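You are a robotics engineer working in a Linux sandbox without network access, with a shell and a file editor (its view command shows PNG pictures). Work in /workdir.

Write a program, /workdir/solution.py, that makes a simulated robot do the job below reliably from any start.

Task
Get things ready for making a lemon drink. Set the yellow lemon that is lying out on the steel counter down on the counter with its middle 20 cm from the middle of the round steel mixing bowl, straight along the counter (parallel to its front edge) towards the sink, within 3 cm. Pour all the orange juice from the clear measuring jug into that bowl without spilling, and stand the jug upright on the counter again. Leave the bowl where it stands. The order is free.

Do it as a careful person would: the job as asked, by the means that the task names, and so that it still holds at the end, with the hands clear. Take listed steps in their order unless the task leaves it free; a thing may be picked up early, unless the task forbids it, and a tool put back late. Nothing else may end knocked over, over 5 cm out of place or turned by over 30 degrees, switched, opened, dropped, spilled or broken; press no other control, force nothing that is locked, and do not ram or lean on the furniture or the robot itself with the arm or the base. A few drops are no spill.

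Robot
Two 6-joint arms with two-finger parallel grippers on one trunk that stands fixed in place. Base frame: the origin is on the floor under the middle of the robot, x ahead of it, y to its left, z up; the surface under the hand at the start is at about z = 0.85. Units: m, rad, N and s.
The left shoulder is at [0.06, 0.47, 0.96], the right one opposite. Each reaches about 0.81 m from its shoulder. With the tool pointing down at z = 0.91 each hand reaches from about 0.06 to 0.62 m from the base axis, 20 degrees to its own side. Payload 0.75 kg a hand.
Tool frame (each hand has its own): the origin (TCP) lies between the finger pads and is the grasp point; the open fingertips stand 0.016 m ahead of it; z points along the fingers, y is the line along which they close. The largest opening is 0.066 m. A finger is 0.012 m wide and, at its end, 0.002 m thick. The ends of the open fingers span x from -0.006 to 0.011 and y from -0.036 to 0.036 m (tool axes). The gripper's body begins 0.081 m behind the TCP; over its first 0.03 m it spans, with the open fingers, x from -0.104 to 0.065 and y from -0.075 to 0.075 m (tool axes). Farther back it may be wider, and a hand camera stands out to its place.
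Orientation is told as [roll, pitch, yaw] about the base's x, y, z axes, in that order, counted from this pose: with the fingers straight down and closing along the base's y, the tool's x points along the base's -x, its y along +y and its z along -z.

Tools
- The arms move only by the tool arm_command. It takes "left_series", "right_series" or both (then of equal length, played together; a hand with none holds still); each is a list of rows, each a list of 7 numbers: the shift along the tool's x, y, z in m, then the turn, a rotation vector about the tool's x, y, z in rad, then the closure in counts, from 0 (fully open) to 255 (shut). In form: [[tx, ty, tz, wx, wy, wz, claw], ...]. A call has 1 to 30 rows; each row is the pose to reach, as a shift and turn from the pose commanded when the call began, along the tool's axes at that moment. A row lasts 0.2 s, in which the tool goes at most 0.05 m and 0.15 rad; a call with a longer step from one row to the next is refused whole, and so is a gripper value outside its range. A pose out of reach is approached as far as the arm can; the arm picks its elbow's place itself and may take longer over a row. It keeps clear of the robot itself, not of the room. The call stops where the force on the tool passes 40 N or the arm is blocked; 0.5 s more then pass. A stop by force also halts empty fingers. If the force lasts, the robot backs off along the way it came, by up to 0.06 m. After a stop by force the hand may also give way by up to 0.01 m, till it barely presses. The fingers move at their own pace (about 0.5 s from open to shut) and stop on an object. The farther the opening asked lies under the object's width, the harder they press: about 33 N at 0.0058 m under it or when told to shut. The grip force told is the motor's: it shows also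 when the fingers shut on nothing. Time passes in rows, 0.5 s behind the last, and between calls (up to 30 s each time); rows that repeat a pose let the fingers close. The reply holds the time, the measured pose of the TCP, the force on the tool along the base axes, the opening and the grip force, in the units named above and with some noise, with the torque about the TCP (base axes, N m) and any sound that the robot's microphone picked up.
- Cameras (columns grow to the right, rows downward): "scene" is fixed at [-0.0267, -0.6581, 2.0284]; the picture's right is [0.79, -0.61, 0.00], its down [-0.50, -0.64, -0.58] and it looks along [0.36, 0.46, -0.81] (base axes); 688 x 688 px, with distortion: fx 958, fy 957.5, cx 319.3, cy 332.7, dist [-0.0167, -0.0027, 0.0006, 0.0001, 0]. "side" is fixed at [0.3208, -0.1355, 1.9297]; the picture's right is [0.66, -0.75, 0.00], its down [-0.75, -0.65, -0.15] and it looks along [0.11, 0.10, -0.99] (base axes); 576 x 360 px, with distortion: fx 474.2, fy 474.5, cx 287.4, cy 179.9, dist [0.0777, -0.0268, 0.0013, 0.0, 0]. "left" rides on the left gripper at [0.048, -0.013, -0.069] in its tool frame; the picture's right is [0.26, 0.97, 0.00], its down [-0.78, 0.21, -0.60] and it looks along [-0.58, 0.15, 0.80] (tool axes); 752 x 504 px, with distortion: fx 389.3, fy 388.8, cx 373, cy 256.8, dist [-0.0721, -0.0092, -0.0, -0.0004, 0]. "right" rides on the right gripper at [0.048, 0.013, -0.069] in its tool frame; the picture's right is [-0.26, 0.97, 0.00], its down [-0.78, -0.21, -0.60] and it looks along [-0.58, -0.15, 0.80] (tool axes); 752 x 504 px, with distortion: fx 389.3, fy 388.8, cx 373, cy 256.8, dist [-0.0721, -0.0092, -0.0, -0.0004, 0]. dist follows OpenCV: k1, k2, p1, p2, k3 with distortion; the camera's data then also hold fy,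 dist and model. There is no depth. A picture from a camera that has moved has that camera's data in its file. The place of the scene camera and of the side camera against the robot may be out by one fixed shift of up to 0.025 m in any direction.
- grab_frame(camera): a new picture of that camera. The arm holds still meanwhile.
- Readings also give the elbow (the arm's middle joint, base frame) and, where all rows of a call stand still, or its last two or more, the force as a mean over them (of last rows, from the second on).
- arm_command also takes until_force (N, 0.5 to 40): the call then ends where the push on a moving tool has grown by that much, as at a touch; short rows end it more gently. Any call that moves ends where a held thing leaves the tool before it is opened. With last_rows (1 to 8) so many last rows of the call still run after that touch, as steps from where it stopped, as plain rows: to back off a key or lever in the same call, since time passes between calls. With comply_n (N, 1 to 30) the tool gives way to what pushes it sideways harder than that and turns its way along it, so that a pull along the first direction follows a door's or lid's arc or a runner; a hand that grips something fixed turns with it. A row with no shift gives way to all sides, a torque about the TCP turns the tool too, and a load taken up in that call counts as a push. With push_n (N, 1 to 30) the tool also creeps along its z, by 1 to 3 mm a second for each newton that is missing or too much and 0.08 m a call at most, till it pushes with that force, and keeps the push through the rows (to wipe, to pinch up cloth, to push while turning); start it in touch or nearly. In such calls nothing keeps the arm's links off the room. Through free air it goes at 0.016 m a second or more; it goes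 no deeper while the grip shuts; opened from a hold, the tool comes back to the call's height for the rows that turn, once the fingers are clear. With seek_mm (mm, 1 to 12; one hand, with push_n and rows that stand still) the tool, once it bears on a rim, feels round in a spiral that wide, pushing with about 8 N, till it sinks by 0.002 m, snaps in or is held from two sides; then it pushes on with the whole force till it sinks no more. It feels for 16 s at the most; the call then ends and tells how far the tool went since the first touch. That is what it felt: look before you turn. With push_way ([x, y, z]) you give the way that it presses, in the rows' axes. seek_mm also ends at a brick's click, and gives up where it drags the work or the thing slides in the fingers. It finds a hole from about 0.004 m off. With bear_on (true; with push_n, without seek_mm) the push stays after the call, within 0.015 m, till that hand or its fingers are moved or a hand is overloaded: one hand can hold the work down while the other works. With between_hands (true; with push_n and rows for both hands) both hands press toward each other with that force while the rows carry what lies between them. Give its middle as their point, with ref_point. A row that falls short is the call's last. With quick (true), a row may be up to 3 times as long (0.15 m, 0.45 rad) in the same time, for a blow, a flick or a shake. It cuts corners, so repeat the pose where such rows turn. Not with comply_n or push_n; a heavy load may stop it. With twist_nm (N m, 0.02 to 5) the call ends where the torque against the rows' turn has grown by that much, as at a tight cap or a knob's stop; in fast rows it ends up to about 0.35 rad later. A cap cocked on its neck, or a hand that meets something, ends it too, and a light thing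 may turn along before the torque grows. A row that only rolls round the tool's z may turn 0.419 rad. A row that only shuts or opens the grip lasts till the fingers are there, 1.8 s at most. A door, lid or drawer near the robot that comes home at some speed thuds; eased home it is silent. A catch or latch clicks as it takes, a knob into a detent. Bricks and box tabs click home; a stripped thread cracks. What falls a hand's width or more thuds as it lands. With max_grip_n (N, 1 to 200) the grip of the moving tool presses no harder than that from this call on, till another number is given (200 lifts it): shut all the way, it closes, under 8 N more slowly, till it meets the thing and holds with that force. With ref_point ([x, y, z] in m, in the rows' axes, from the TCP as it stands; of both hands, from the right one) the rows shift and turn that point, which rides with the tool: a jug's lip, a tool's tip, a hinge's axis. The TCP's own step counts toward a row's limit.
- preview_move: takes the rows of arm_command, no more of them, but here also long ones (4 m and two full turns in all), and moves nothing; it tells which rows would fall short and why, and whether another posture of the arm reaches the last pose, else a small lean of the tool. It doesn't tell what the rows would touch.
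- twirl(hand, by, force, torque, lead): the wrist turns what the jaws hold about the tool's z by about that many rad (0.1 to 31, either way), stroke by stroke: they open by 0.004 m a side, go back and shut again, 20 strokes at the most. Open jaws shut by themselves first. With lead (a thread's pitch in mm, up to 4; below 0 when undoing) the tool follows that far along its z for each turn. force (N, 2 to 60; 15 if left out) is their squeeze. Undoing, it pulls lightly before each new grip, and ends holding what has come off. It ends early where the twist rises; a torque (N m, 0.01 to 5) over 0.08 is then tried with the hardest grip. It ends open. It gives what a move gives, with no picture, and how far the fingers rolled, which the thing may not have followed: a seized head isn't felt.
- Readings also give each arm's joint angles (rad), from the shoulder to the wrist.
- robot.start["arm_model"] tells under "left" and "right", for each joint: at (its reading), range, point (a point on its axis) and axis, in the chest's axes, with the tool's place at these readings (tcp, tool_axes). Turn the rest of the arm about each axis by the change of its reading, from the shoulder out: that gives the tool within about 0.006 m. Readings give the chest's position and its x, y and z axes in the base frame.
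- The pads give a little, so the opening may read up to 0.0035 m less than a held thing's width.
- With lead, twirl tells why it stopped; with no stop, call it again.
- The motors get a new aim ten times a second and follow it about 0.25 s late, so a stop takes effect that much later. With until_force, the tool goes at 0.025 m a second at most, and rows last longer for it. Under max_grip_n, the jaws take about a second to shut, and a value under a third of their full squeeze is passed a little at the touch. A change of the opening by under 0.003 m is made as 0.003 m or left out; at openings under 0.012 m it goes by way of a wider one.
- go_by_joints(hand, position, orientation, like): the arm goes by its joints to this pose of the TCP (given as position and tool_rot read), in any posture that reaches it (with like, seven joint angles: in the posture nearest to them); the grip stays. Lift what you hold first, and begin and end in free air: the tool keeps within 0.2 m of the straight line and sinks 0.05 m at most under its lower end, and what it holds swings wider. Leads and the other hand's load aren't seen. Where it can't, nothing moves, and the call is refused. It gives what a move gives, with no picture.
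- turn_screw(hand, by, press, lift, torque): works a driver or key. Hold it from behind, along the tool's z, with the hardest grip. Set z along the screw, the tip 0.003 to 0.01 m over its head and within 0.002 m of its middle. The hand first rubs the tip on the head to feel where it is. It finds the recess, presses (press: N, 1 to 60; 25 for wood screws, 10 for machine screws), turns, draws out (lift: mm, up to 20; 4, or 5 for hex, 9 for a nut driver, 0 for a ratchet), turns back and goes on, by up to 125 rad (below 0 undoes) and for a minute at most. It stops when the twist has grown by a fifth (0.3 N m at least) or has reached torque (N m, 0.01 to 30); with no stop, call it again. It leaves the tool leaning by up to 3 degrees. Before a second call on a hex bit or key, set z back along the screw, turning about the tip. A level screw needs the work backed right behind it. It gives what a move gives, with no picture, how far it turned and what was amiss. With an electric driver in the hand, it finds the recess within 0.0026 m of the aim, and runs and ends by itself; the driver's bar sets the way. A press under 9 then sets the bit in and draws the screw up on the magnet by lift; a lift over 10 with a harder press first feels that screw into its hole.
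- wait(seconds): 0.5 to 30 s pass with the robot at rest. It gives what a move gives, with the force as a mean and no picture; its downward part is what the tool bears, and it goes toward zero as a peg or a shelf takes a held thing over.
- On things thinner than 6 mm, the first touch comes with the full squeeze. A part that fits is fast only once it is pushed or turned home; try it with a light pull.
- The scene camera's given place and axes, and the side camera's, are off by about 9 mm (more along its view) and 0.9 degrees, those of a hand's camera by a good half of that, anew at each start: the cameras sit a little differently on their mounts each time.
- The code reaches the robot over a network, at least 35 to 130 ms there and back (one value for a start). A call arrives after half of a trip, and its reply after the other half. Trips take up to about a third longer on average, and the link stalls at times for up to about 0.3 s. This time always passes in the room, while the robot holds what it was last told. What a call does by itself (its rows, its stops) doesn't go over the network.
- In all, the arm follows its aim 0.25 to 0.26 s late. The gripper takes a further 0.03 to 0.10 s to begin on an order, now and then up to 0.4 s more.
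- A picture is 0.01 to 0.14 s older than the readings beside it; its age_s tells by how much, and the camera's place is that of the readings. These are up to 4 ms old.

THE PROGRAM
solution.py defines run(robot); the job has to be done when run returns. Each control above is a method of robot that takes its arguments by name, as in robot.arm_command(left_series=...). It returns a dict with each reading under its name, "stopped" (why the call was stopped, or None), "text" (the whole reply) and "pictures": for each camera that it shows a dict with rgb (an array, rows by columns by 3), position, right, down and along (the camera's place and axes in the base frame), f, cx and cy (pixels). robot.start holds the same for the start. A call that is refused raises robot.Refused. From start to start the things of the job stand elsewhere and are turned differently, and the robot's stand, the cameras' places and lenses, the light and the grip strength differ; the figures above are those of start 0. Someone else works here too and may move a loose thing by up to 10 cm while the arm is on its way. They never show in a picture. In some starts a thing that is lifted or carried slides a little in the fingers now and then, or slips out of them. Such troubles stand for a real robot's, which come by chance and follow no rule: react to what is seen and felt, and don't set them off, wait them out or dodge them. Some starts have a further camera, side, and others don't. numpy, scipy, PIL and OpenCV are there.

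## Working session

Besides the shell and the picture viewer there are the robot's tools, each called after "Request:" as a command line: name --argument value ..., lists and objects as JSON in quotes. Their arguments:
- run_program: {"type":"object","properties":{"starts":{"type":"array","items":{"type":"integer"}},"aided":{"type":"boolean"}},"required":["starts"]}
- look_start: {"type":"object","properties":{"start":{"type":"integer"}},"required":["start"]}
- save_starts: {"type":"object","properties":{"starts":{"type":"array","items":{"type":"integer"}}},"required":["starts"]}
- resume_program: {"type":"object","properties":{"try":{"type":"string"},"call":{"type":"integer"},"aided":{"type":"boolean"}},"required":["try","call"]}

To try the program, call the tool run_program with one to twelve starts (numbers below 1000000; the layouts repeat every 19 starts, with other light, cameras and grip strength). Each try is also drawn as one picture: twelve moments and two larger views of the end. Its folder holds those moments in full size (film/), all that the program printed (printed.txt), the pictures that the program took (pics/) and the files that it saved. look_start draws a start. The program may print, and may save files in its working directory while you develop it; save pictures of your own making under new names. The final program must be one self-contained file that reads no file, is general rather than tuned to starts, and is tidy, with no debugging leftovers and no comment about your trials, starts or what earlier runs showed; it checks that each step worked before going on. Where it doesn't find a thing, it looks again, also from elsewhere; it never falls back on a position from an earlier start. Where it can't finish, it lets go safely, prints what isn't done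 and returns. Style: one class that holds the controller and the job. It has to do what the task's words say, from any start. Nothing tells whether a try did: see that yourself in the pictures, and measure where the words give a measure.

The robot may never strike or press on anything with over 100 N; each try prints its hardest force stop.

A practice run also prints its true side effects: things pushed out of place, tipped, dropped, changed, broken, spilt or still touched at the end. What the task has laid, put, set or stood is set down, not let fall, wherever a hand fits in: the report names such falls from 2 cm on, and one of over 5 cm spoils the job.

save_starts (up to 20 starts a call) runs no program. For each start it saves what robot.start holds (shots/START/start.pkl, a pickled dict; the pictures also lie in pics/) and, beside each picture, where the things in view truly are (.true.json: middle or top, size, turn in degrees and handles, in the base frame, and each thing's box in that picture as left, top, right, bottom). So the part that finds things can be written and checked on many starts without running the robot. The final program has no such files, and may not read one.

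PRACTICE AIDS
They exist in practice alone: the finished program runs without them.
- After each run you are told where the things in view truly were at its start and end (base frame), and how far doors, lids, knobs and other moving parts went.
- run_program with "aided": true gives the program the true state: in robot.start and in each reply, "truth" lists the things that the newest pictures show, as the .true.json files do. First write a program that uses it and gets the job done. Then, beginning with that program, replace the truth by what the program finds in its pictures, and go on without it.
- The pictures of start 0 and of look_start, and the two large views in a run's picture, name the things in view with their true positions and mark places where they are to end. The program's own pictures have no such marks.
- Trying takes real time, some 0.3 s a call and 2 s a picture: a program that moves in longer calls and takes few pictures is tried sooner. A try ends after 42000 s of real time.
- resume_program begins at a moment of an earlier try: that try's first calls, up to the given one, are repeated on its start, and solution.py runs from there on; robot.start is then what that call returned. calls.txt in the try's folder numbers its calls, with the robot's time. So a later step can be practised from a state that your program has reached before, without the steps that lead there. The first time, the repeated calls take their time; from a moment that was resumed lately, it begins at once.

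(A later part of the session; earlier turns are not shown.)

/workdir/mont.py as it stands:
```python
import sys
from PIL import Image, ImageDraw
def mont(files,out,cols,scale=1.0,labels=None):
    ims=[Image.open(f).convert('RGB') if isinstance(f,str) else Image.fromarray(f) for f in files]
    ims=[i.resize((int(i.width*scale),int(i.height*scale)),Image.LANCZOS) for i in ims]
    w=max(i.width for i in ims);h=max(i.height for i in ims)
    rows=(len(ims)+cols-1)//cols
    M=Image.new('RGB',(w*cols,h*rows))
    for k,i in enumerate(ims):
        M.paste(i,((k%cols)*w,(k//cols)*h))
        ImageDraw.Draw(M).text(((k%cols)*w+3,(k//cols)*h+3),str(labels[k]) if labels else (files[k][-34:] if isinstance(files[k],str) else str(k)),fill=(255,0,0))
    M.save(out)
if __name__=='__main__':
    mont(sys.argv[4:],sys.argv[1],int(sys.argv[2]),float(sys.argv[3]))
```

View /workdir/v/b.png

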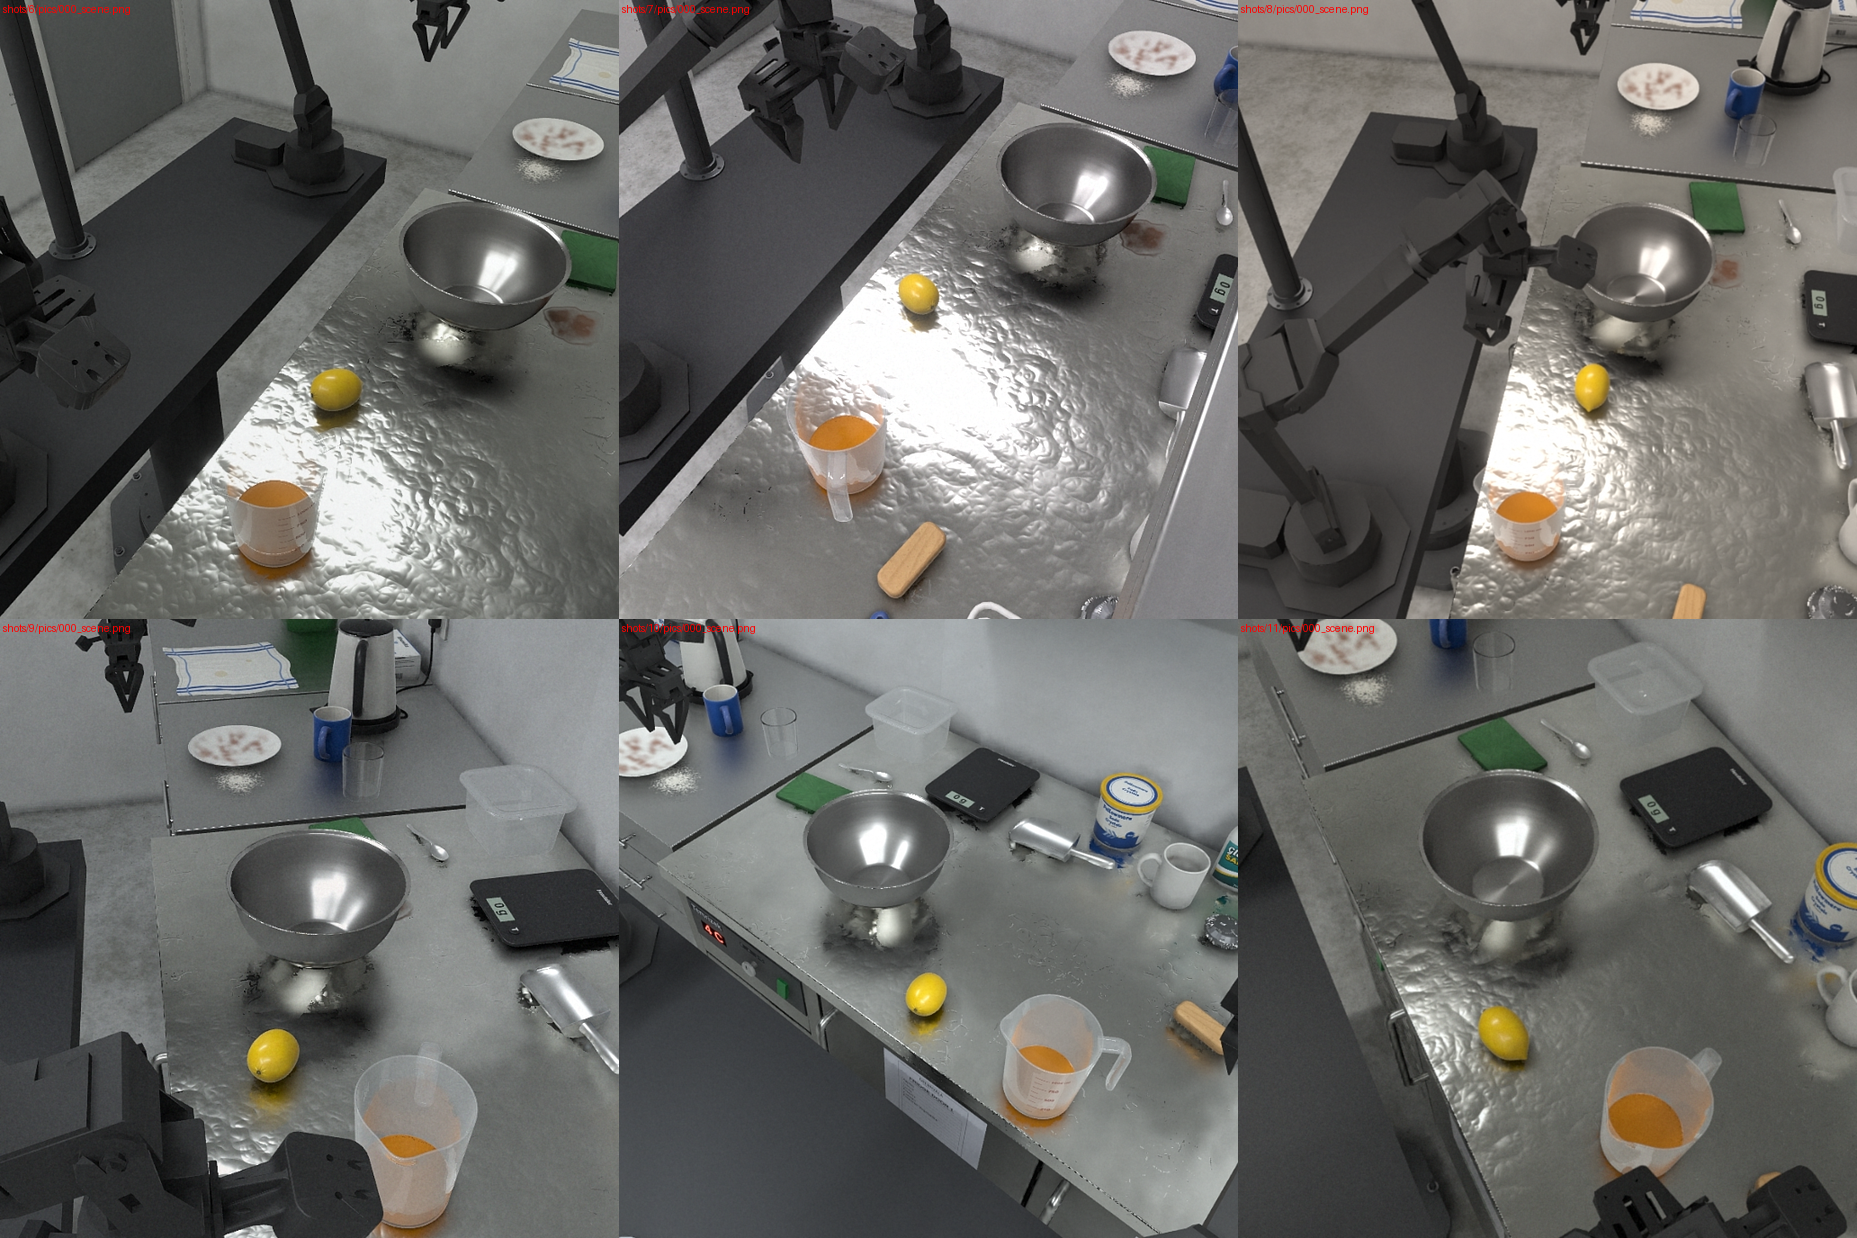

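View /workdir/v/c.png

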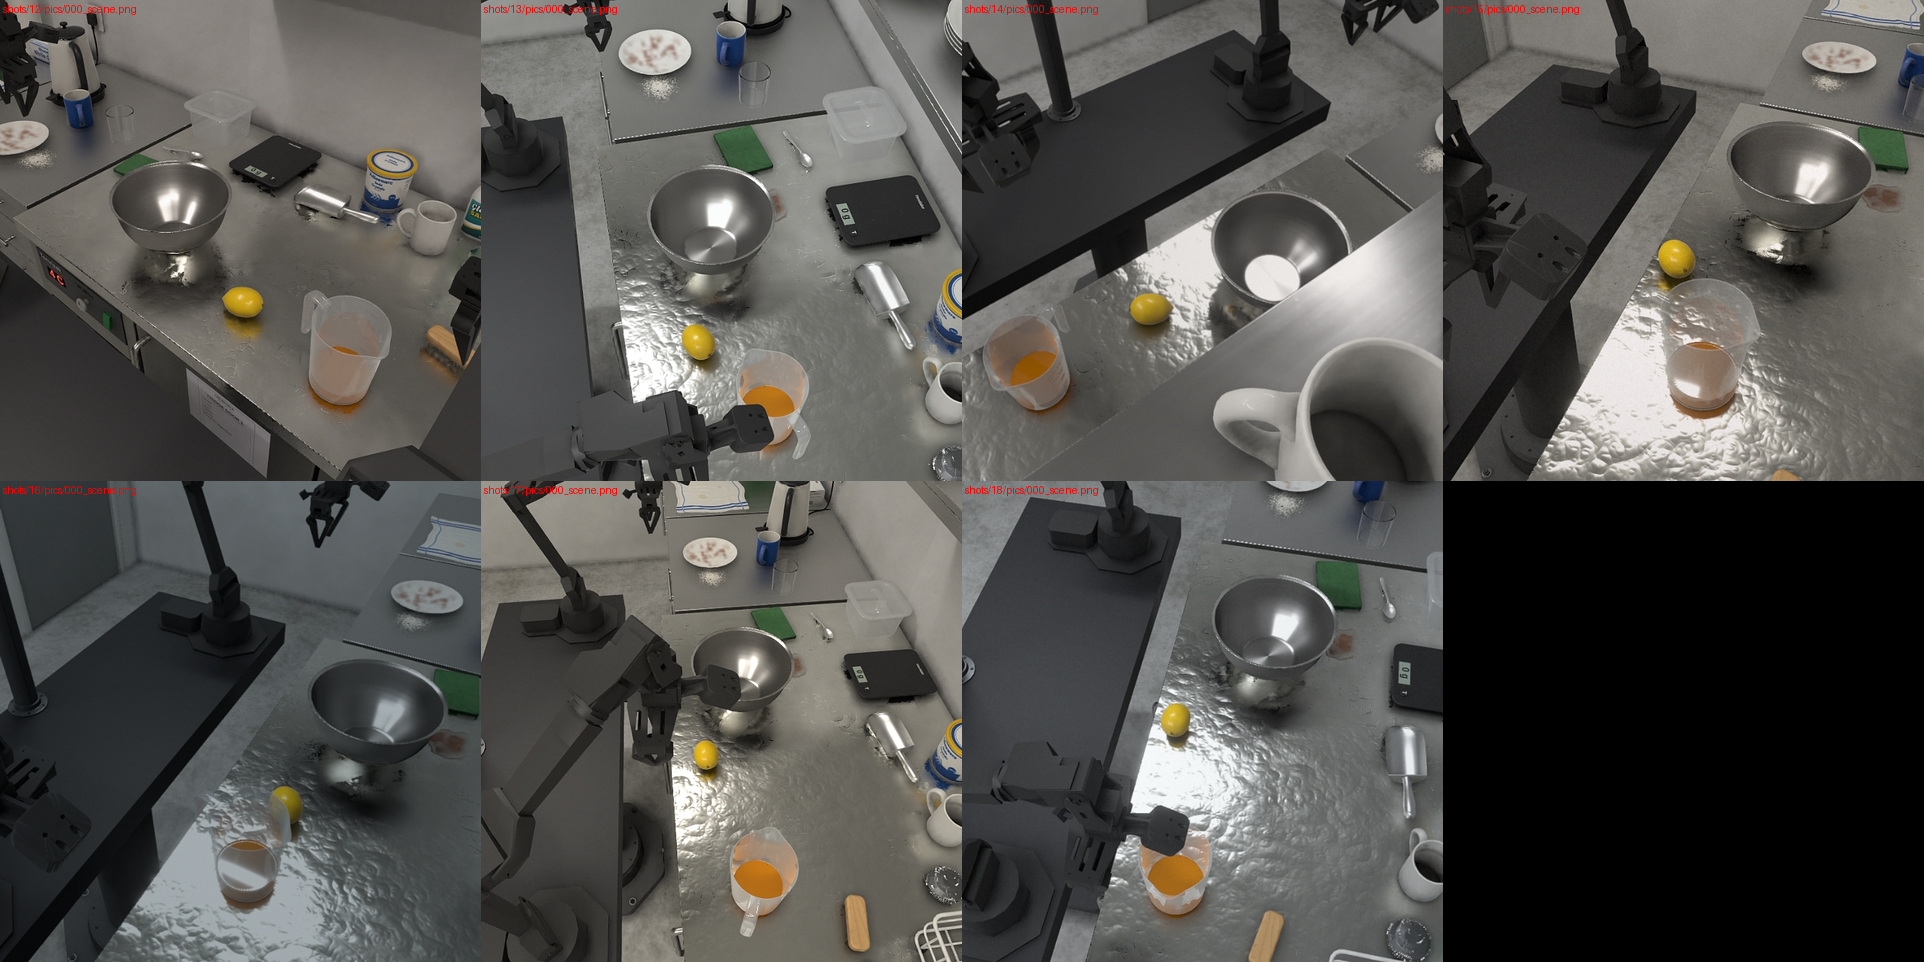

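```bash
cd /workdir; python3 mont.py v/a.png 4 0.85 shots/{0..18}/pics/000_side.png; python3 - <<'E'
import json,numpy as np
from PIL import Image
from mont import mont
ims=[];lab=[]
for s in [10,12,5,7,3,11,2,9]:
    t=[t for t in json.load(open(f'shots/{s}/pics/000_scene.true.json'))['things'] if 'jug' in t['name']][0]
    b=t['box'];cx=(b[0]+b[2])//2;cy=(b[1]+b[3])//2;r=max(b[2]-b[0],b[3]-b[1])//2+15
    im=Image.open(f'shots/{s}/pics/000_scene.png').convert('RGB').crop((cx-r,cy-r,cx+r,cy+r)).resize((480,480),Image.BICUBIC)
    ims.append(np.array(im));lab.append(s)
mont(ims,'v/b.png',4,1,lab)
E
```

```text
(no output)
```

View /workdir/v/a.png

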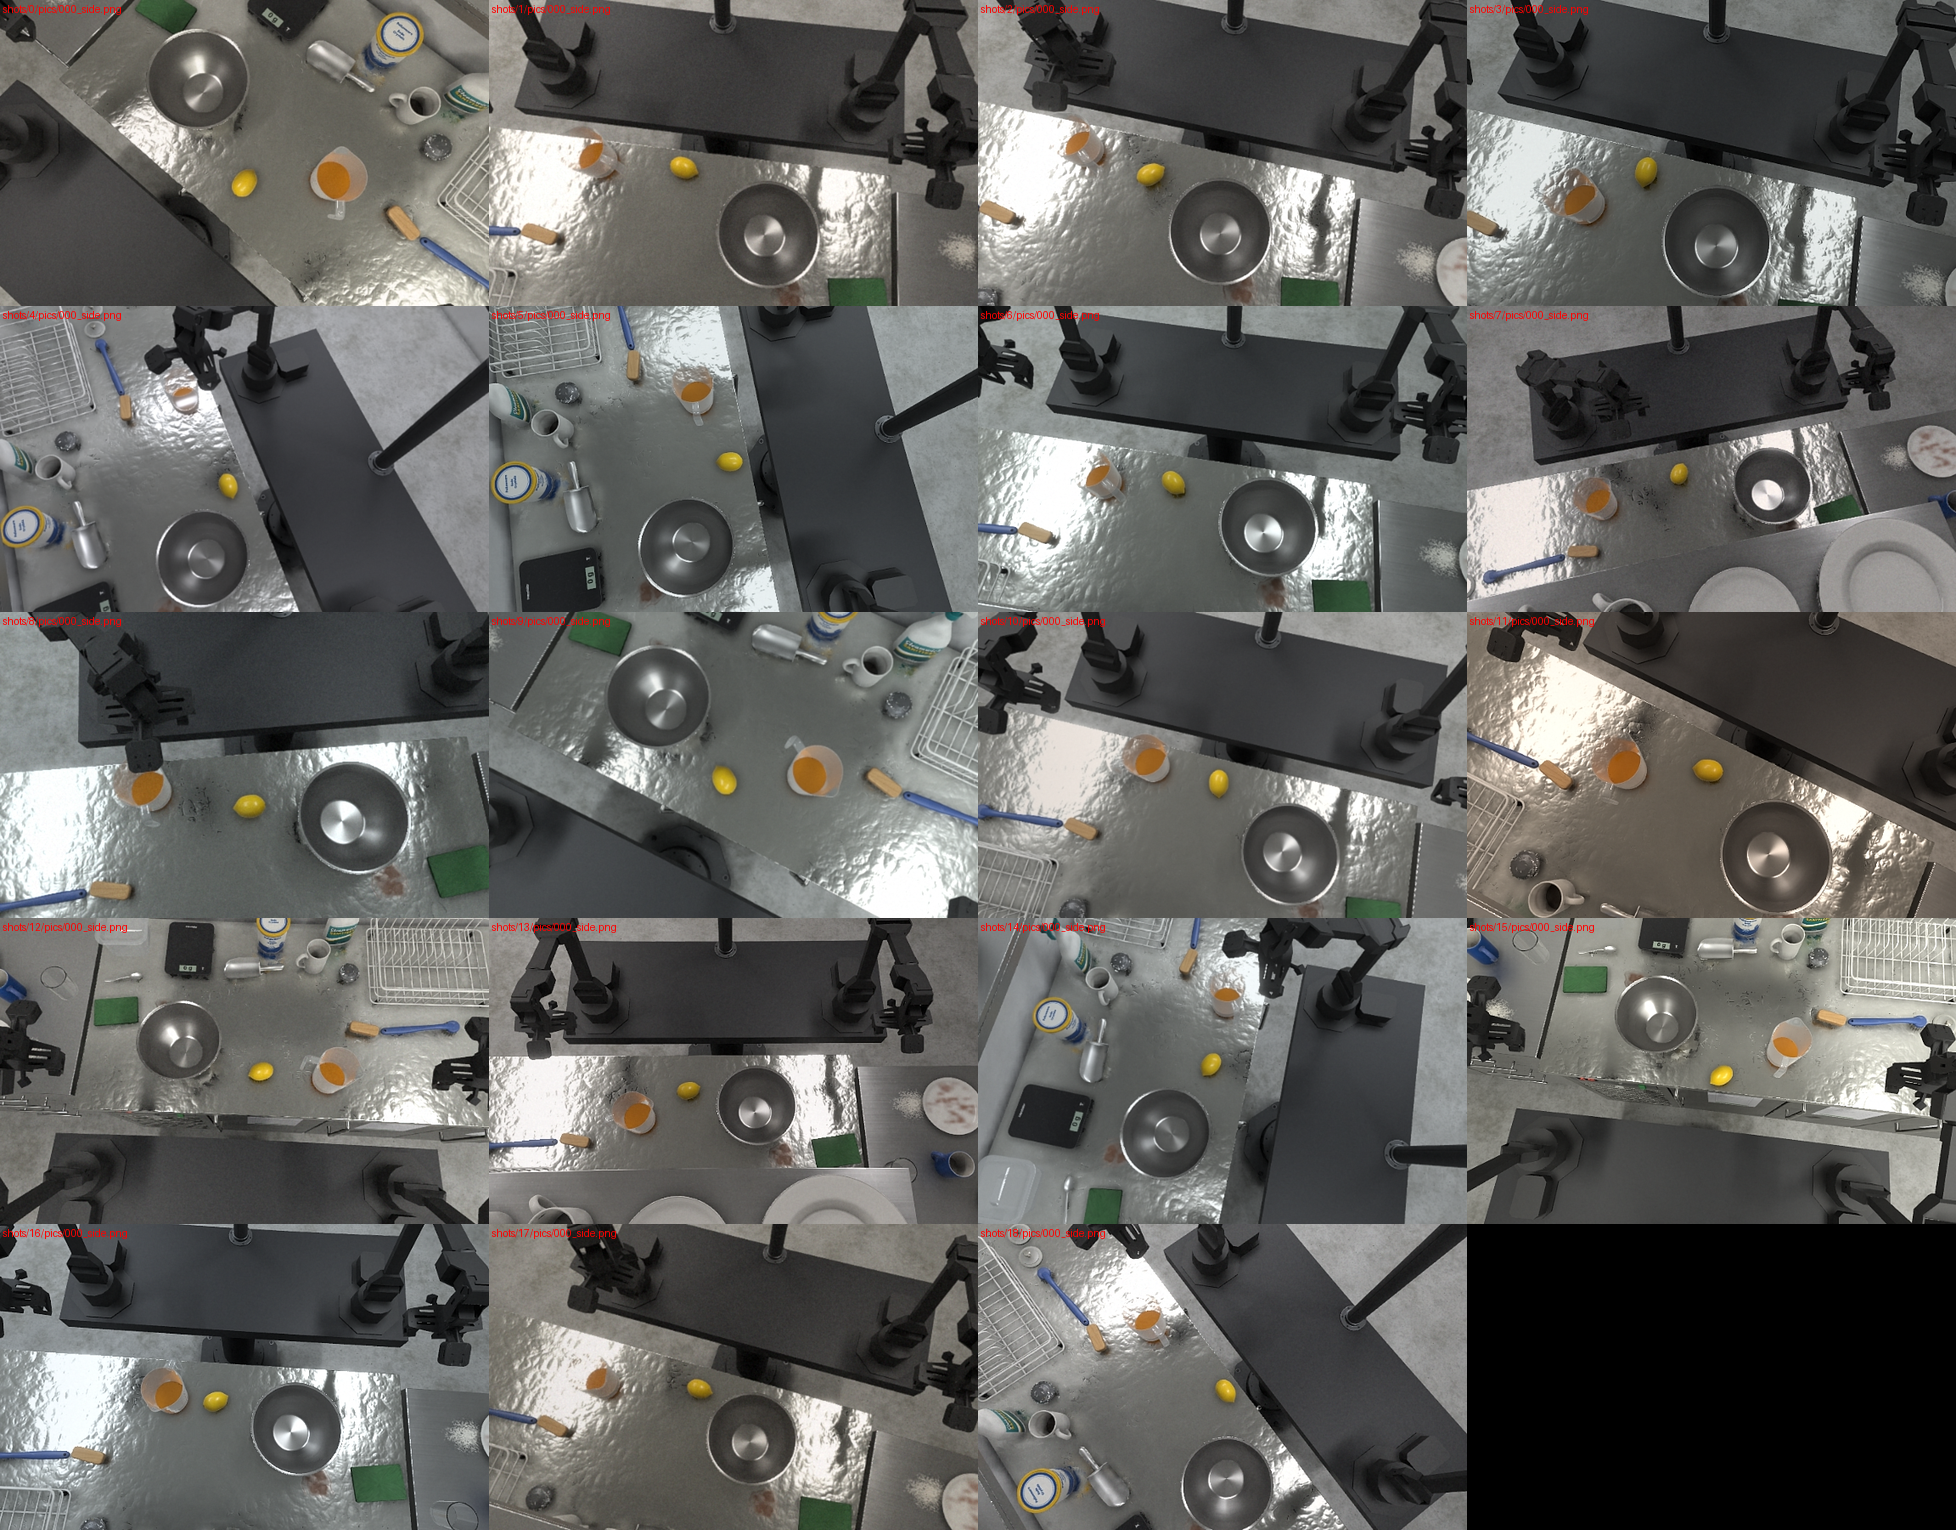

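View /workdir/v/b.png

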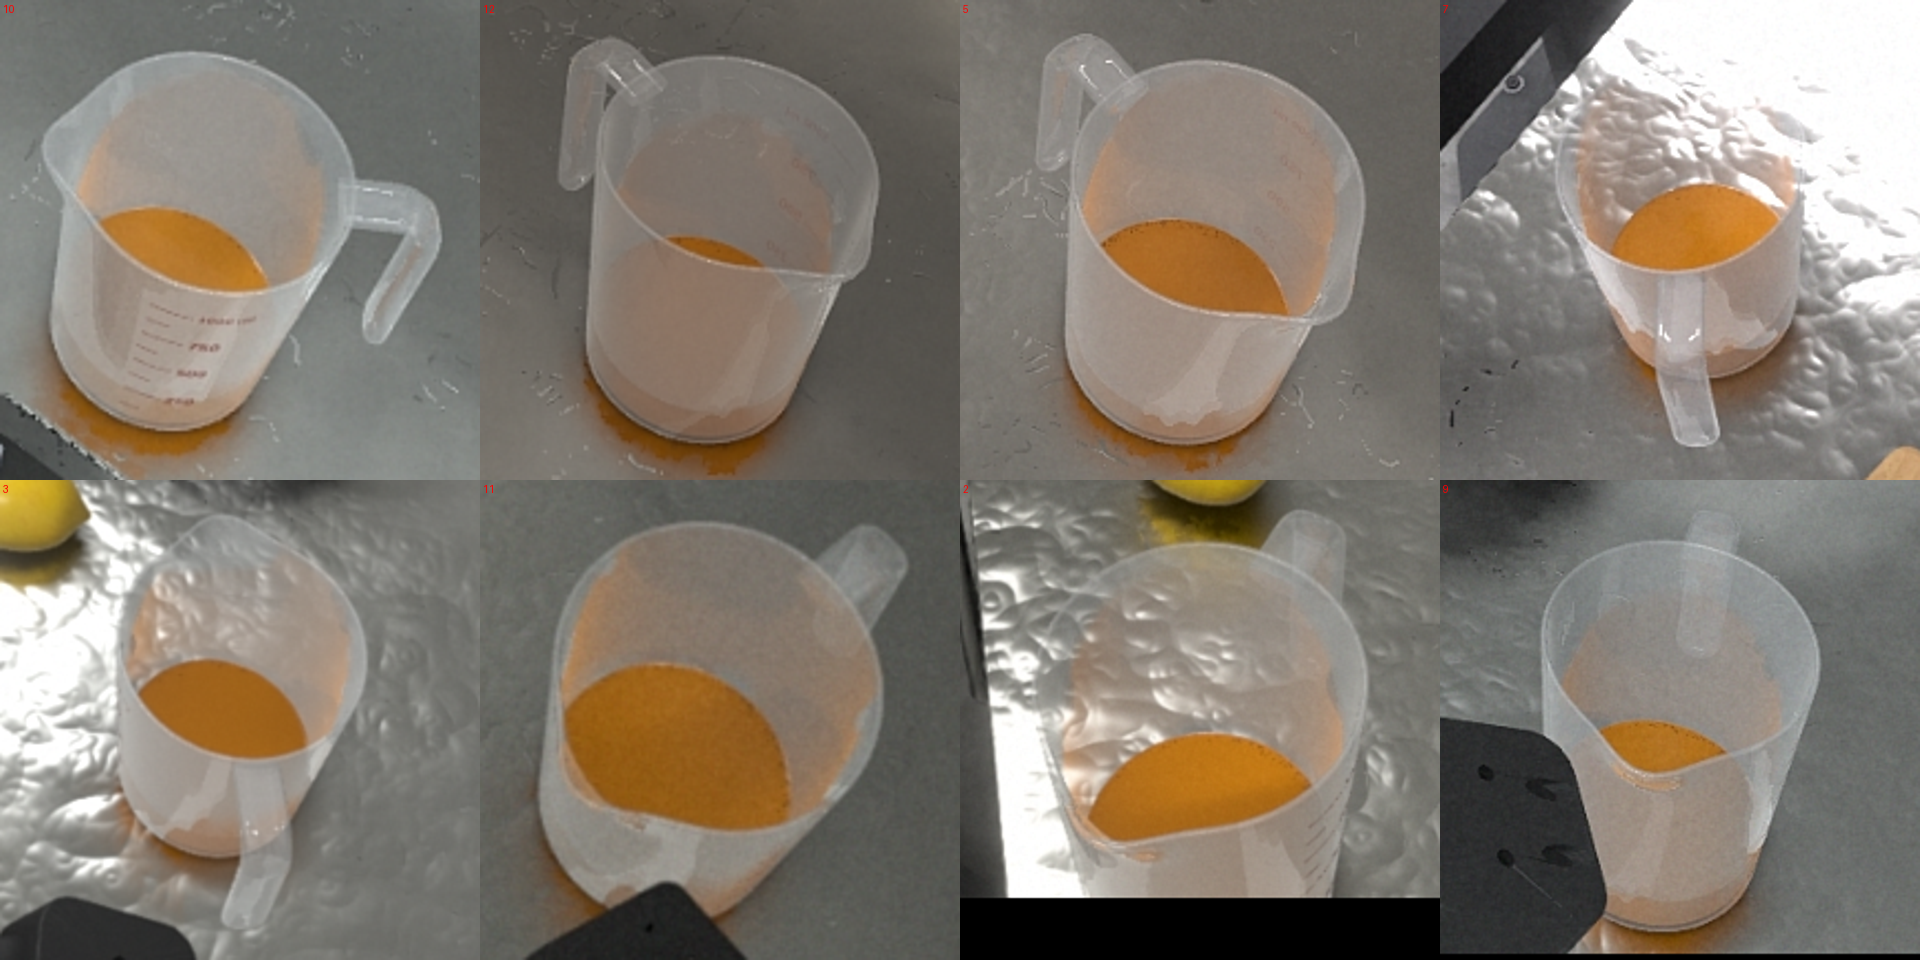

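```bash
cd /workdir
cat > explib.py <<'E'
import numpy as np, cv2, pickle, json
from scipy.spatial.transform import Rotation as Rot
R0=np.diag([-1.,1,-1])
Z=np.array([0,0,1.])
def rv(v): return Rot.from_rotvec(v).as_matrix()
def Rz(a): return rv([0,0,a])
def Ry(a): return rv([0,a,0])
def Rx(a): return rv([a,0,0])
def logR(R): return Rot.from_matrix(R).as_rotvec()
def unit(v): v=np.asarray(v,float); return v/np.linalg.norm(v)
def rpy2R(r): return Rot.from_euler('xyz',r).as_matrix()@R0
def R2rpy(R): return Rot.from_matrix(R@R0).as_euler('xyz')
SH=np.array([0.06,-0.47,0.96]);L1=.3058;L2=.3;L3=.2;OFF=.196
LO=np.array([-3.05,-1.815,.035,-3.05,-1.83,-3.05]);HI=np.array([3.05,1.22,3.1,3.05,2.199,3.05])
def ik(p,R,flip=False):
    w=p-L3*R[:,2]-SH
    r=np.hypot(w[0],w[1]);D=np.linalg.norm(w)
    if D>L1+L2-1e-4 or D<0.02: return None
    q1=np.arctan2(w[1],w[0])
    a=np.arctan2(r,w[2])
    b=np.arccos((L1**2+D**2-L2**2)/(2*L1*D)); c=np.arccos((L2**2+D**2-L1**2)/(2*L2*D))
    q2=a-b-OFF; q4=a+c-q2
    M=(Rz(q1)@Ry(a+c)).T@R
    s=-1 if flip else 1
    q6=s*np.arccos(np.clip(M[2,2],-1,1)); q5=np.arctan2(s*M[1,2],s*M[0,2]); q7=np.arctan2(s*M[2,1],-s*M[2,0])
    return np.array([q1,q2,q4,q5,q6,q7])
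def fk(q):
    A=Rz(q[0]);e=SH+A@Ry(q[1]+OFF)@Z*L1;B=A@Ry(q[1]+q[2]);w=e+B@Z*L2
    R=B@Rz(q[3])@Ry(q[4])@Rz(q[5]);return w+L3*R[:,2],R
def toolR(az,down,roll=0.):
    return Rz(az)@Ry(np.pi/2+down)@Rz(roll)
class Exp:
    def __init__(s,robot):
        s.r=robot;s.last=robot.start;s.claw=0;s.n=0;s.log=[]
        s.cp,s.cR=s.pose()
        s.truth={}
        s.upd(robot.start)
    def upd(s,r):
        if 'right_position' in r: s.last=r
        for t in r.get('truth',[]) or []: s.truth[t['name']]=t
    def pose(s): return np.array(s.last['right_position']),rpy2R(s.last['right_tool_rot'])
    def q(s): return np.array(s.last['right_joint angles'])[[0,1,3,4,5,6]]
    def say(s,tag):
        p,R=s.pose();l=s.last
        print(tag,'t',l['clock'],'p',p,'err mm',np.round((p-s.cp)*1000,1),'rot err',np.round(np.degrees(logR(R@s.cR.T)),1),'q',s.q(),'F',l['right_ft_force'],'T',l['right_wrist_torque'],'w',l['right_gripper_width'],'g',l['right_grasp_force'],l['stopped'],[x for x in l['text'].split('\n') if 'sound' in x or 'note' in x])
    def path(s,poses,claw=None,**kw):
        if claw is not None: s.claw=claw
        for i in range(0,len(poses),30):
            ch=poses[i:i+30]
            rows=[[*map(float,s.cR.T@(p-s.cp)),*map(float,logR(s.cR.T@R)),s.claw] for p,R in ch]
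            r=s.r.arm_command(right_series=rows,**kw);s.upd(r)
            s.cp,s.cR=ch[-1]
            if r['stopped']:
                print('STOP',r['stopped']);s.cp,s.cR=s.pose();break
        return r
    def move(s,p,R=None,step=.03,astep=.12,claw=None,**kw):
        p=np.array(p,float);R=s.cR if R is None else R
        w=logR(R@s.cR.T);n=int(max(1,np.ceil(np.linalg.norm(p-s.cp)/step),np.ceil(np.linalg.norm(w)/astep)))
        return s.path([(s.cp+(p-s.cp)*k/n,rv(w*k/n)@s.cR) for k in range(1,n+1)],claw,**kw)
    def exact(s,p,R=None,n=1,**kw):
        p=np.array(p,float);R=s.cR if R is None else R
        s.move(p,R,**kw)
        for i in range(n):
            mp,mR=s.pose();s.move(s.cp+(p-mp),R@mR.T@s.cR)
    def jgo(s,p,R,like=None):
        kw={} if like is None else {'like':[float(x) for x in np.insert(like,2,0)]}
        r=s.r.go_by_joints(hand='right',position=[float(x) for x in p],orientation=[float(x) for x in R2rpy(R)],**kw);s.upd(r)
        s.cp,s.cR=np.array(p,float),R;return r
    def grip(s,claw,**kw): return s.path([(s.cp,s.cR)]*3,claw,**kw)
    def pic(s,cam,tag=''):
        r=s.r.grab_frame(camera=cam);s.upd(r);P=r['pictures'][cam]
        s.log.append(dict(tag=tag,cam=cam,pic=P,truth=r.get('truth'),read={k:v for k,v in s.last.items() if k not in('pictures','truth')}))
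        return P
    def save(s): pickle.dump(s.log,open('log.pkl','wb'))
    def mount(s):
        P=s.r.start['pictures']['right'];p=np.array(s.r.start['right_position']);R=rpy2R(s.r.start['right_tool_rot'])
        return R.T@(P['position']-p),R.T@np.array([P['right'],P['down'],P['along']]).T
    def jug(s):
        t=s.truth['printed measuring jug'];y=np.radians(t['yaw']);h=np.array([np.cos(y),np.sin(y),0])
        c=np.array(t['centre']);c[2]=.85
        return c-0.0185*h,y,h
E
cat > e1.py <<'E'
def run(robot):
    s=Exp(robot);c,y,h=s.jug();mp,mR=s.mount();print(mp,mR)
    r=s.r.grab_frame(camera='scene');print(r.keys());print(r['text'])
    def look(az,down,dist,tgt,tag,up=0.25):
        R=toolR(az,down)
        ray=R@mR@unit([0,-up,1])
        p=tgt-dist*ray-R@mp
        q=ik(p,R);print(tag,q)
        if q is None: return
        s.jgo(p,R,q);s.say(tag);s.pic('right',tag)
    tgt=c+[0,0,.1]+0.02*h
    s.grip(0)
    for az in (0,50,100):
        look(np.radians(az),np.radians(100),.3,tgt,f'top{az}',.3)
        look(np.radians(az),np.radians(70),.3,tgt,f'ob{az}',.3)
    s.pic('scene');s.pic('side')
    s.grip(128);s.say('half');s.pic('right','half');s.grip(255);s.say('shut');s.pic('right','shut');s.grip(0)
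    print(s.last['text']);print(s.last.keys())
    s.save()
E
cat explib.py e1.py > solution.py; python3 - <<'E'
import pickle
from explib import *
for s in range(0,19,3):
    d=pickle.load(open(f'shots/{s}/start.pkl','rb'));P=d['pictures']['right'];p=np.array(d['right_position']);R=rpy2R(d['right_tool_rot'])
    q=np.array(d['right_joint angles'])[[0,1,3,4,5,6]]
    print(np.round(R.T@(P['position']-p),4),np.round(R.T@P['along'],3),q,np.round(ik(p,R),3),np.round(fk(q)[0]-p,4))
E
```

```text
[ 0.0479  0.0132 -0.0692] [-0.576 -0.153  0.803] [ 0.    -0.337  1.585 -0.002  1.901 -0.003] [ 1.000e-03 -3.370e-01  1.584e+00 -2.000e-03  1.900e+00 -3.000e-03] [-0.0004 -0.0002 -0.0003]
[ 0.0478  0.0136 -0.0692] [-0.577 -0.152  0.802] [-0.002 -0.337  1.585  0.002  1.901  0.002] [-3.000e-03 -3.370e-01  1.584e+00  2.000e-03  1.901e+00  1.000e-03] [-0.0001  0.0001 -0.0002]
[ 0.0475  0.0132 -0.0692] [-0.576 -0.154  0.803] [ 0.    -0.337  1.585  0.002  1.901  0.   ] [-0.    -0.337  1.585  0.002  1.901  0.   ] [-0.0001  0.0001  0.    ]
[ 0.0475  0.0125 -0.0691] [-0.575 -0.153  0.804] [ 0.002 -0.335  1.585 -0.002  1.902 -0.003] [ 2.000e-03 -3.350e-01  1.584e+00 -2.000e-03  1.902e+00 -1.000e-03] [-0.0002  0.0001 -0.0003]
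[ 0.0472  0.0122 -0.069 ] [-0.577 -0.154  0.802] [ 0.002 -0.337  1.585 -0.002  1.901 -0.003] [ 0.002 -0.336  1.584 -0.002  1.901 -0.003] [-0.0003  0.0001 -0.0001]
[ 0.0481  0.0126 -0.0692] [-0.577 -0.153  0.802] [ 0.002 -0.335  1.583  0.     1.901 -0.003] [ 0.002 -0.335  1.581 -0.     1.903 -0.004] [ 0.0003 -0.     -0.0006]
[ 0.0478  0.0134 -0.069 ] [-0.577 -0.154  0.802] [ 0.    -0.335  1.583  0.002  1.902  0.002] [-1.000e-03 -3.350e-01  1.582e+00  2.000e-03  1.902e+00  2.000e-03] [-0.      0.0002 -0.0003]
```

Request:
run_program --starts '[11]' --aided true

```text
start 11: the program ran to its end; ended at 14 s after 17 calls; force stops 0; side effects: none; picture: runs/002_start11/film.png
truly, at the start (base frame, m): lemon middle [0.356, -0.099, 0.878], turned 106.0 degrees; steel counter top top [0.625, -0.38, 0.85], turned -90.0 degrees; printed measuring jug middle [0.465, -0.29, 0.922], turned 12.0 degrees; steel mixing bowl middle [0.478, 0.142, 0.912], turned -90.0 degrees; nail brush middle [0.548, -0.45, 0.867], turned -102.0 degrees; scouring pad middle [0.6, 0.42, 0.855]; dish brush middle [0.558, -0.64, 0.87], turned -86.0 degrees
truly, at the end (base frame, m): lemon middle [0.356, -0.099, 0.878], turned 106.0 degrees; steel counter top top [0.625, -0.38, 0.85], turned -90.0 degrees; printed measuring jug middle [0.465, -0.29, 0.922], turned 12.0 degrees; steel mixing bowl middle [0.478, 0.142, 0.912], turned -90.0 degrees; nail brush middle [0.548, -0.45, 0.867], turned -102.0 degrees; dish brush middle [0.558, -0.64, 0.87], turned -86.0 degrees; steel scourer middle [0.782, -0.4, 0.866]; used mug middle [0.799, -0.27, 0.897], turned 110.0 degrees; scouring pad middle [0.6, 0.42, 0.855]
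.3732  1.1227] err mm [  4.2   0.8 -10.1] rot err [-0.5  1.7  0. ] q [ 0.161 -0.222  1.639  0.223  1.491 -0.702] F [14.7, 3.2, 7.6] T [-0.16, 0.38, 0.07] w 0.066 g 0.1 None []
top100 [ 0.47219544  0.45865933  0.53734163 -0.20489362  2.1872536  -1.38838587]
top100 t 7.0 p [ 0.4573 -0.3052  1.1642] err mm [ 1.2 -0.2 -4.5] rot err [-0.4  0.4 -0.2] q [ 0.471  0.457  0.559 -0.208  2.178 -1.388] F [-21.7, -11.1, -18.7] T [0.21, -0.4, 0.09] w 0.066 g 0.1 None []
ob100 [-0.01944363  0.28037083  0.98934522  0.36515097  1.91944778 -1.64701379]
ob100 t 8.5 p [ 0.4809 -0.4112  1.1155] err mm [  6.1  -0.3 -17.3] rot err [-0.6  2.7 -0.1] q [-0.014  0.323  0.986  0.353  1.925 -1.642] F [23.7, -0.3, 11.3] T [-0.15, 0.43, 0.09] w 0.066 g 0.0 None []
half t 10.2 p [ 0.4807 -0.4107  1.1158] err mm [  5.9   0.2 -17. ] rot err [-0.   2.6  0.1] q [-0.017  0.321  0.991  0.363  1.922 -1.646] F [13.9, 0.3, 2.4] T [-0.1, -0.11, -0.06] w 0.033 g 0.0 None []
shut t 11.7 p [ 0.4805 -0.4113  1.1156] err mm [  5.7  -0.4 -17.2] rot err [-0.3  2.4 -0.1] q [-0.017  0.318  0.993  0.36   1.92  -1.646] F [22.6, 0.2, 10.4] T [0.06, 0.39, 0.15] w 0.0 g 26.0 None []
clock: 13.8
left_position: [0.3004, 0.4701, 1.1576]
left_tool_rot: [0.003, 0.007, 0.002]
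left_ft_force: [1.2, 0.8, 0.6]
left_mean force: [0.63, 0.39, 0.39]
left_wrist_torque: [-0.09, 0.02, -0.01]
left_gripper_width: 0.066
left_grasp_force: 0.0
left_joint angles: [0.002, -0.335, 0.0, 1.585, -0.003, 1.899, 0.003]
left_elbow: [0.018, 0.47, 1.2628]
right_position: [0.4805, -0.4113, 1.1158]
right_tool_rot: [0.045, -0.351, 1.728]
right_ft_force: [-2.0, -0.7, -0.7]
right_mean force: [-1.06, -0.4, -0.95]
right_wrist_torque: [0.12, -0.12, -0.01]
right_gripper_width: 0.0657
right_grasp_force: 0.1
right_joint angles: [-0.017, 0.318, 0.0, 0.993, 0.36, 1.92, -1.646]
right_elbow: [0.2099, -0.473, 1.2259]
right joints allow a turn about the tool's z of: [4.712, -1.396]
chest position: [0.0, -0.0001, 0.96]
chest axes: [[1.0, 0.0, 0.0], [0.0, 1.0, 0.0], [0.0, 0.0, 1.0]]
dict_keys(['stopped', 'text', 'clock', 'left_position', 'left_tool_rot', 'left_ft_force', 'left_mean force', 'left_wrist_torque', 'left_gripper_width', 'left_grasp_force', 'left_joint angles', 'left_elbow', 'right_position', 'right_tool_rot', 'right_ft_force', 'right_mean force', 'right_wrist_torque', 'right_gripper_width', 'right_grasp_force', 'right_joint angles', 'right_elbow', "right joints allow a turn about the tool's z of", 'chest position', 'chest axes', 'truth', 'pictures'])
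```

```bash
cd /workdir; ls runs/002_start11 runs/002_start11/pics; head -c 3500 runs/002_start11/printed.txt | grep -v '^left\|^right\|^chest'; python3 mont.py v/a.png 3 0.85 runs/002_start11/pics/*right.png
```

```text
runs/002_start11:
calls.txt
film
film.png
log.pkl
pics
printed.txt
solution.py

runs/002_start11/pics:
000_left.json
000_left.png
000_right.json
000_right.png
000_scene.json
000_scene.png
000_side.json
000_side.png
001_scene.json
001_scene.png
004_right.json
004_right.png
006_right.json
006_right.png
009_right.json
009_right.png
011_right.json
011_right.png
012_scene.json
012_scene.png
013_side.json
013_side.png
015_right.json
015_right.png
017_right.json
017_right.png
[ 0.04747242  0.01306762 -0.06908978] [[-2.55278196e-01 -7.76639409e-01 -5.75830392e-01]
 [ 9.66813781e-01 -2.05232762e-01 -1.51850324e-01]
 [-3.09992259e-04 -5.95581357e-01  8.03336205e-01]]
dict_keys(['stopped', 'text', 'taken', 'truth', 'pictures'])
taken
top0 None
ob0 [ 0.72690578 -0.20982418  1.59641867 -0.23003141  1.49158378  0.71467664]
ob0 t 2.9 p [ 0.3449 -0.2786  1.1326] err mm [-0.7 -1.8 -0.2] rot err [-0.1  0.6 -0. ] q [ 0.721 -0.209  1.595 -0.223  1.501  0.707] F [-0.1, -1.9, 5.3] T [-0.2, 0.39, -0.06] w 0.066 g 0.0 None []
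top50 None
ob50 [ 0.15731273 -0.24982309  1.63501496  0.22699699  1.49037722 -0.70326086]
ob50 t 4.9 p [ 0.3831 -0.3732  1.1227] err mm [  4.2   0.8 -10.1] rot err [-0.5  1.7  0. ] q [ 0.161 -0.222  1.639  0.223  1.491 -0.702] F [14.7, 3.2, 7.6] T [-0.16, 0.38, 0.07] w 0.066 g 0.1 None []
top100 [ 0.47219544  0.45865933  0.53734163 -0.20489362  2.1872536  -1.38838587]
top100 t 7.0 p [ 0.4573 -0.3052  1.1642] err mm [ 1.2 -0.2 -4.5] rot err [-0.4  0.4 -0.2] q [ 0.471  0.457  0.559 -0.208  2.178 -1.388] F [-21.7, -11.1, -18.7] T [0.21, -0.4, 0.09] w 0.066 g 0.1 None []
ob100 [-0.01944363  0.28037083  0.98934522  0.36515097  1.91944778 -1.64701379]
ob100 t 8.5 p [ 0.4809 -0.4112  1.1155] err mm [  6.1  -0.3 -17.3] rot err [-0.6  2.7 -0.1] q [-0.014  0.323  0.986  0.353  1.925 -1.642] F [23.7, -0.3, 11.3] T [-0.15, 0.43, 0.09] w 0.066 g 0.0 None []
half t 10.2 p [ 0.4807 -0.4107  1.1158] err mm [  5.9   0.2 -17. ] rot err [-0.   2.6  0.1] q [-0.017  0.321  0.991  0.363  1.922 -1.646] F [13.9, 0.3, 2.4] T [-0.1, -0.11, -0.06] w 0.033 g 0.0 None []
shut t 11.7 p [ 0.4805 -0.4113  1.1156] err mm [  5.7  -0.4 -17.2] rot err [-0.3  2.4 -0.1] q [-0.017  0.318  0.993  0.36   1.92  -1.646] F [22.6, 0.2, 10.4] T [0.06, 0.39, 0.15] w 0.0 g 26.0 None []
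clock: 13.8
dict_keys(['stopped', 'text', 'clock', 'left_position', 'left_tool_rot', 'left_ft_force', 'left_mean force', 'left_wrist_torque', 'left_gripper_width', 'left_grasp_force', 'left_joint angles', 'left_elbow', 'right_position', 'right_tool_rot', 'right_ft_force', 'right_mean force', 'right_wrist_torque', 'right_gripper_width', 'right_grasp_force', 'right_joint angles', 'right_elbow', "right joints allow a turn about the tool's z of", 'chest position', 'chest axes', 'truth', 'pictures'])
```

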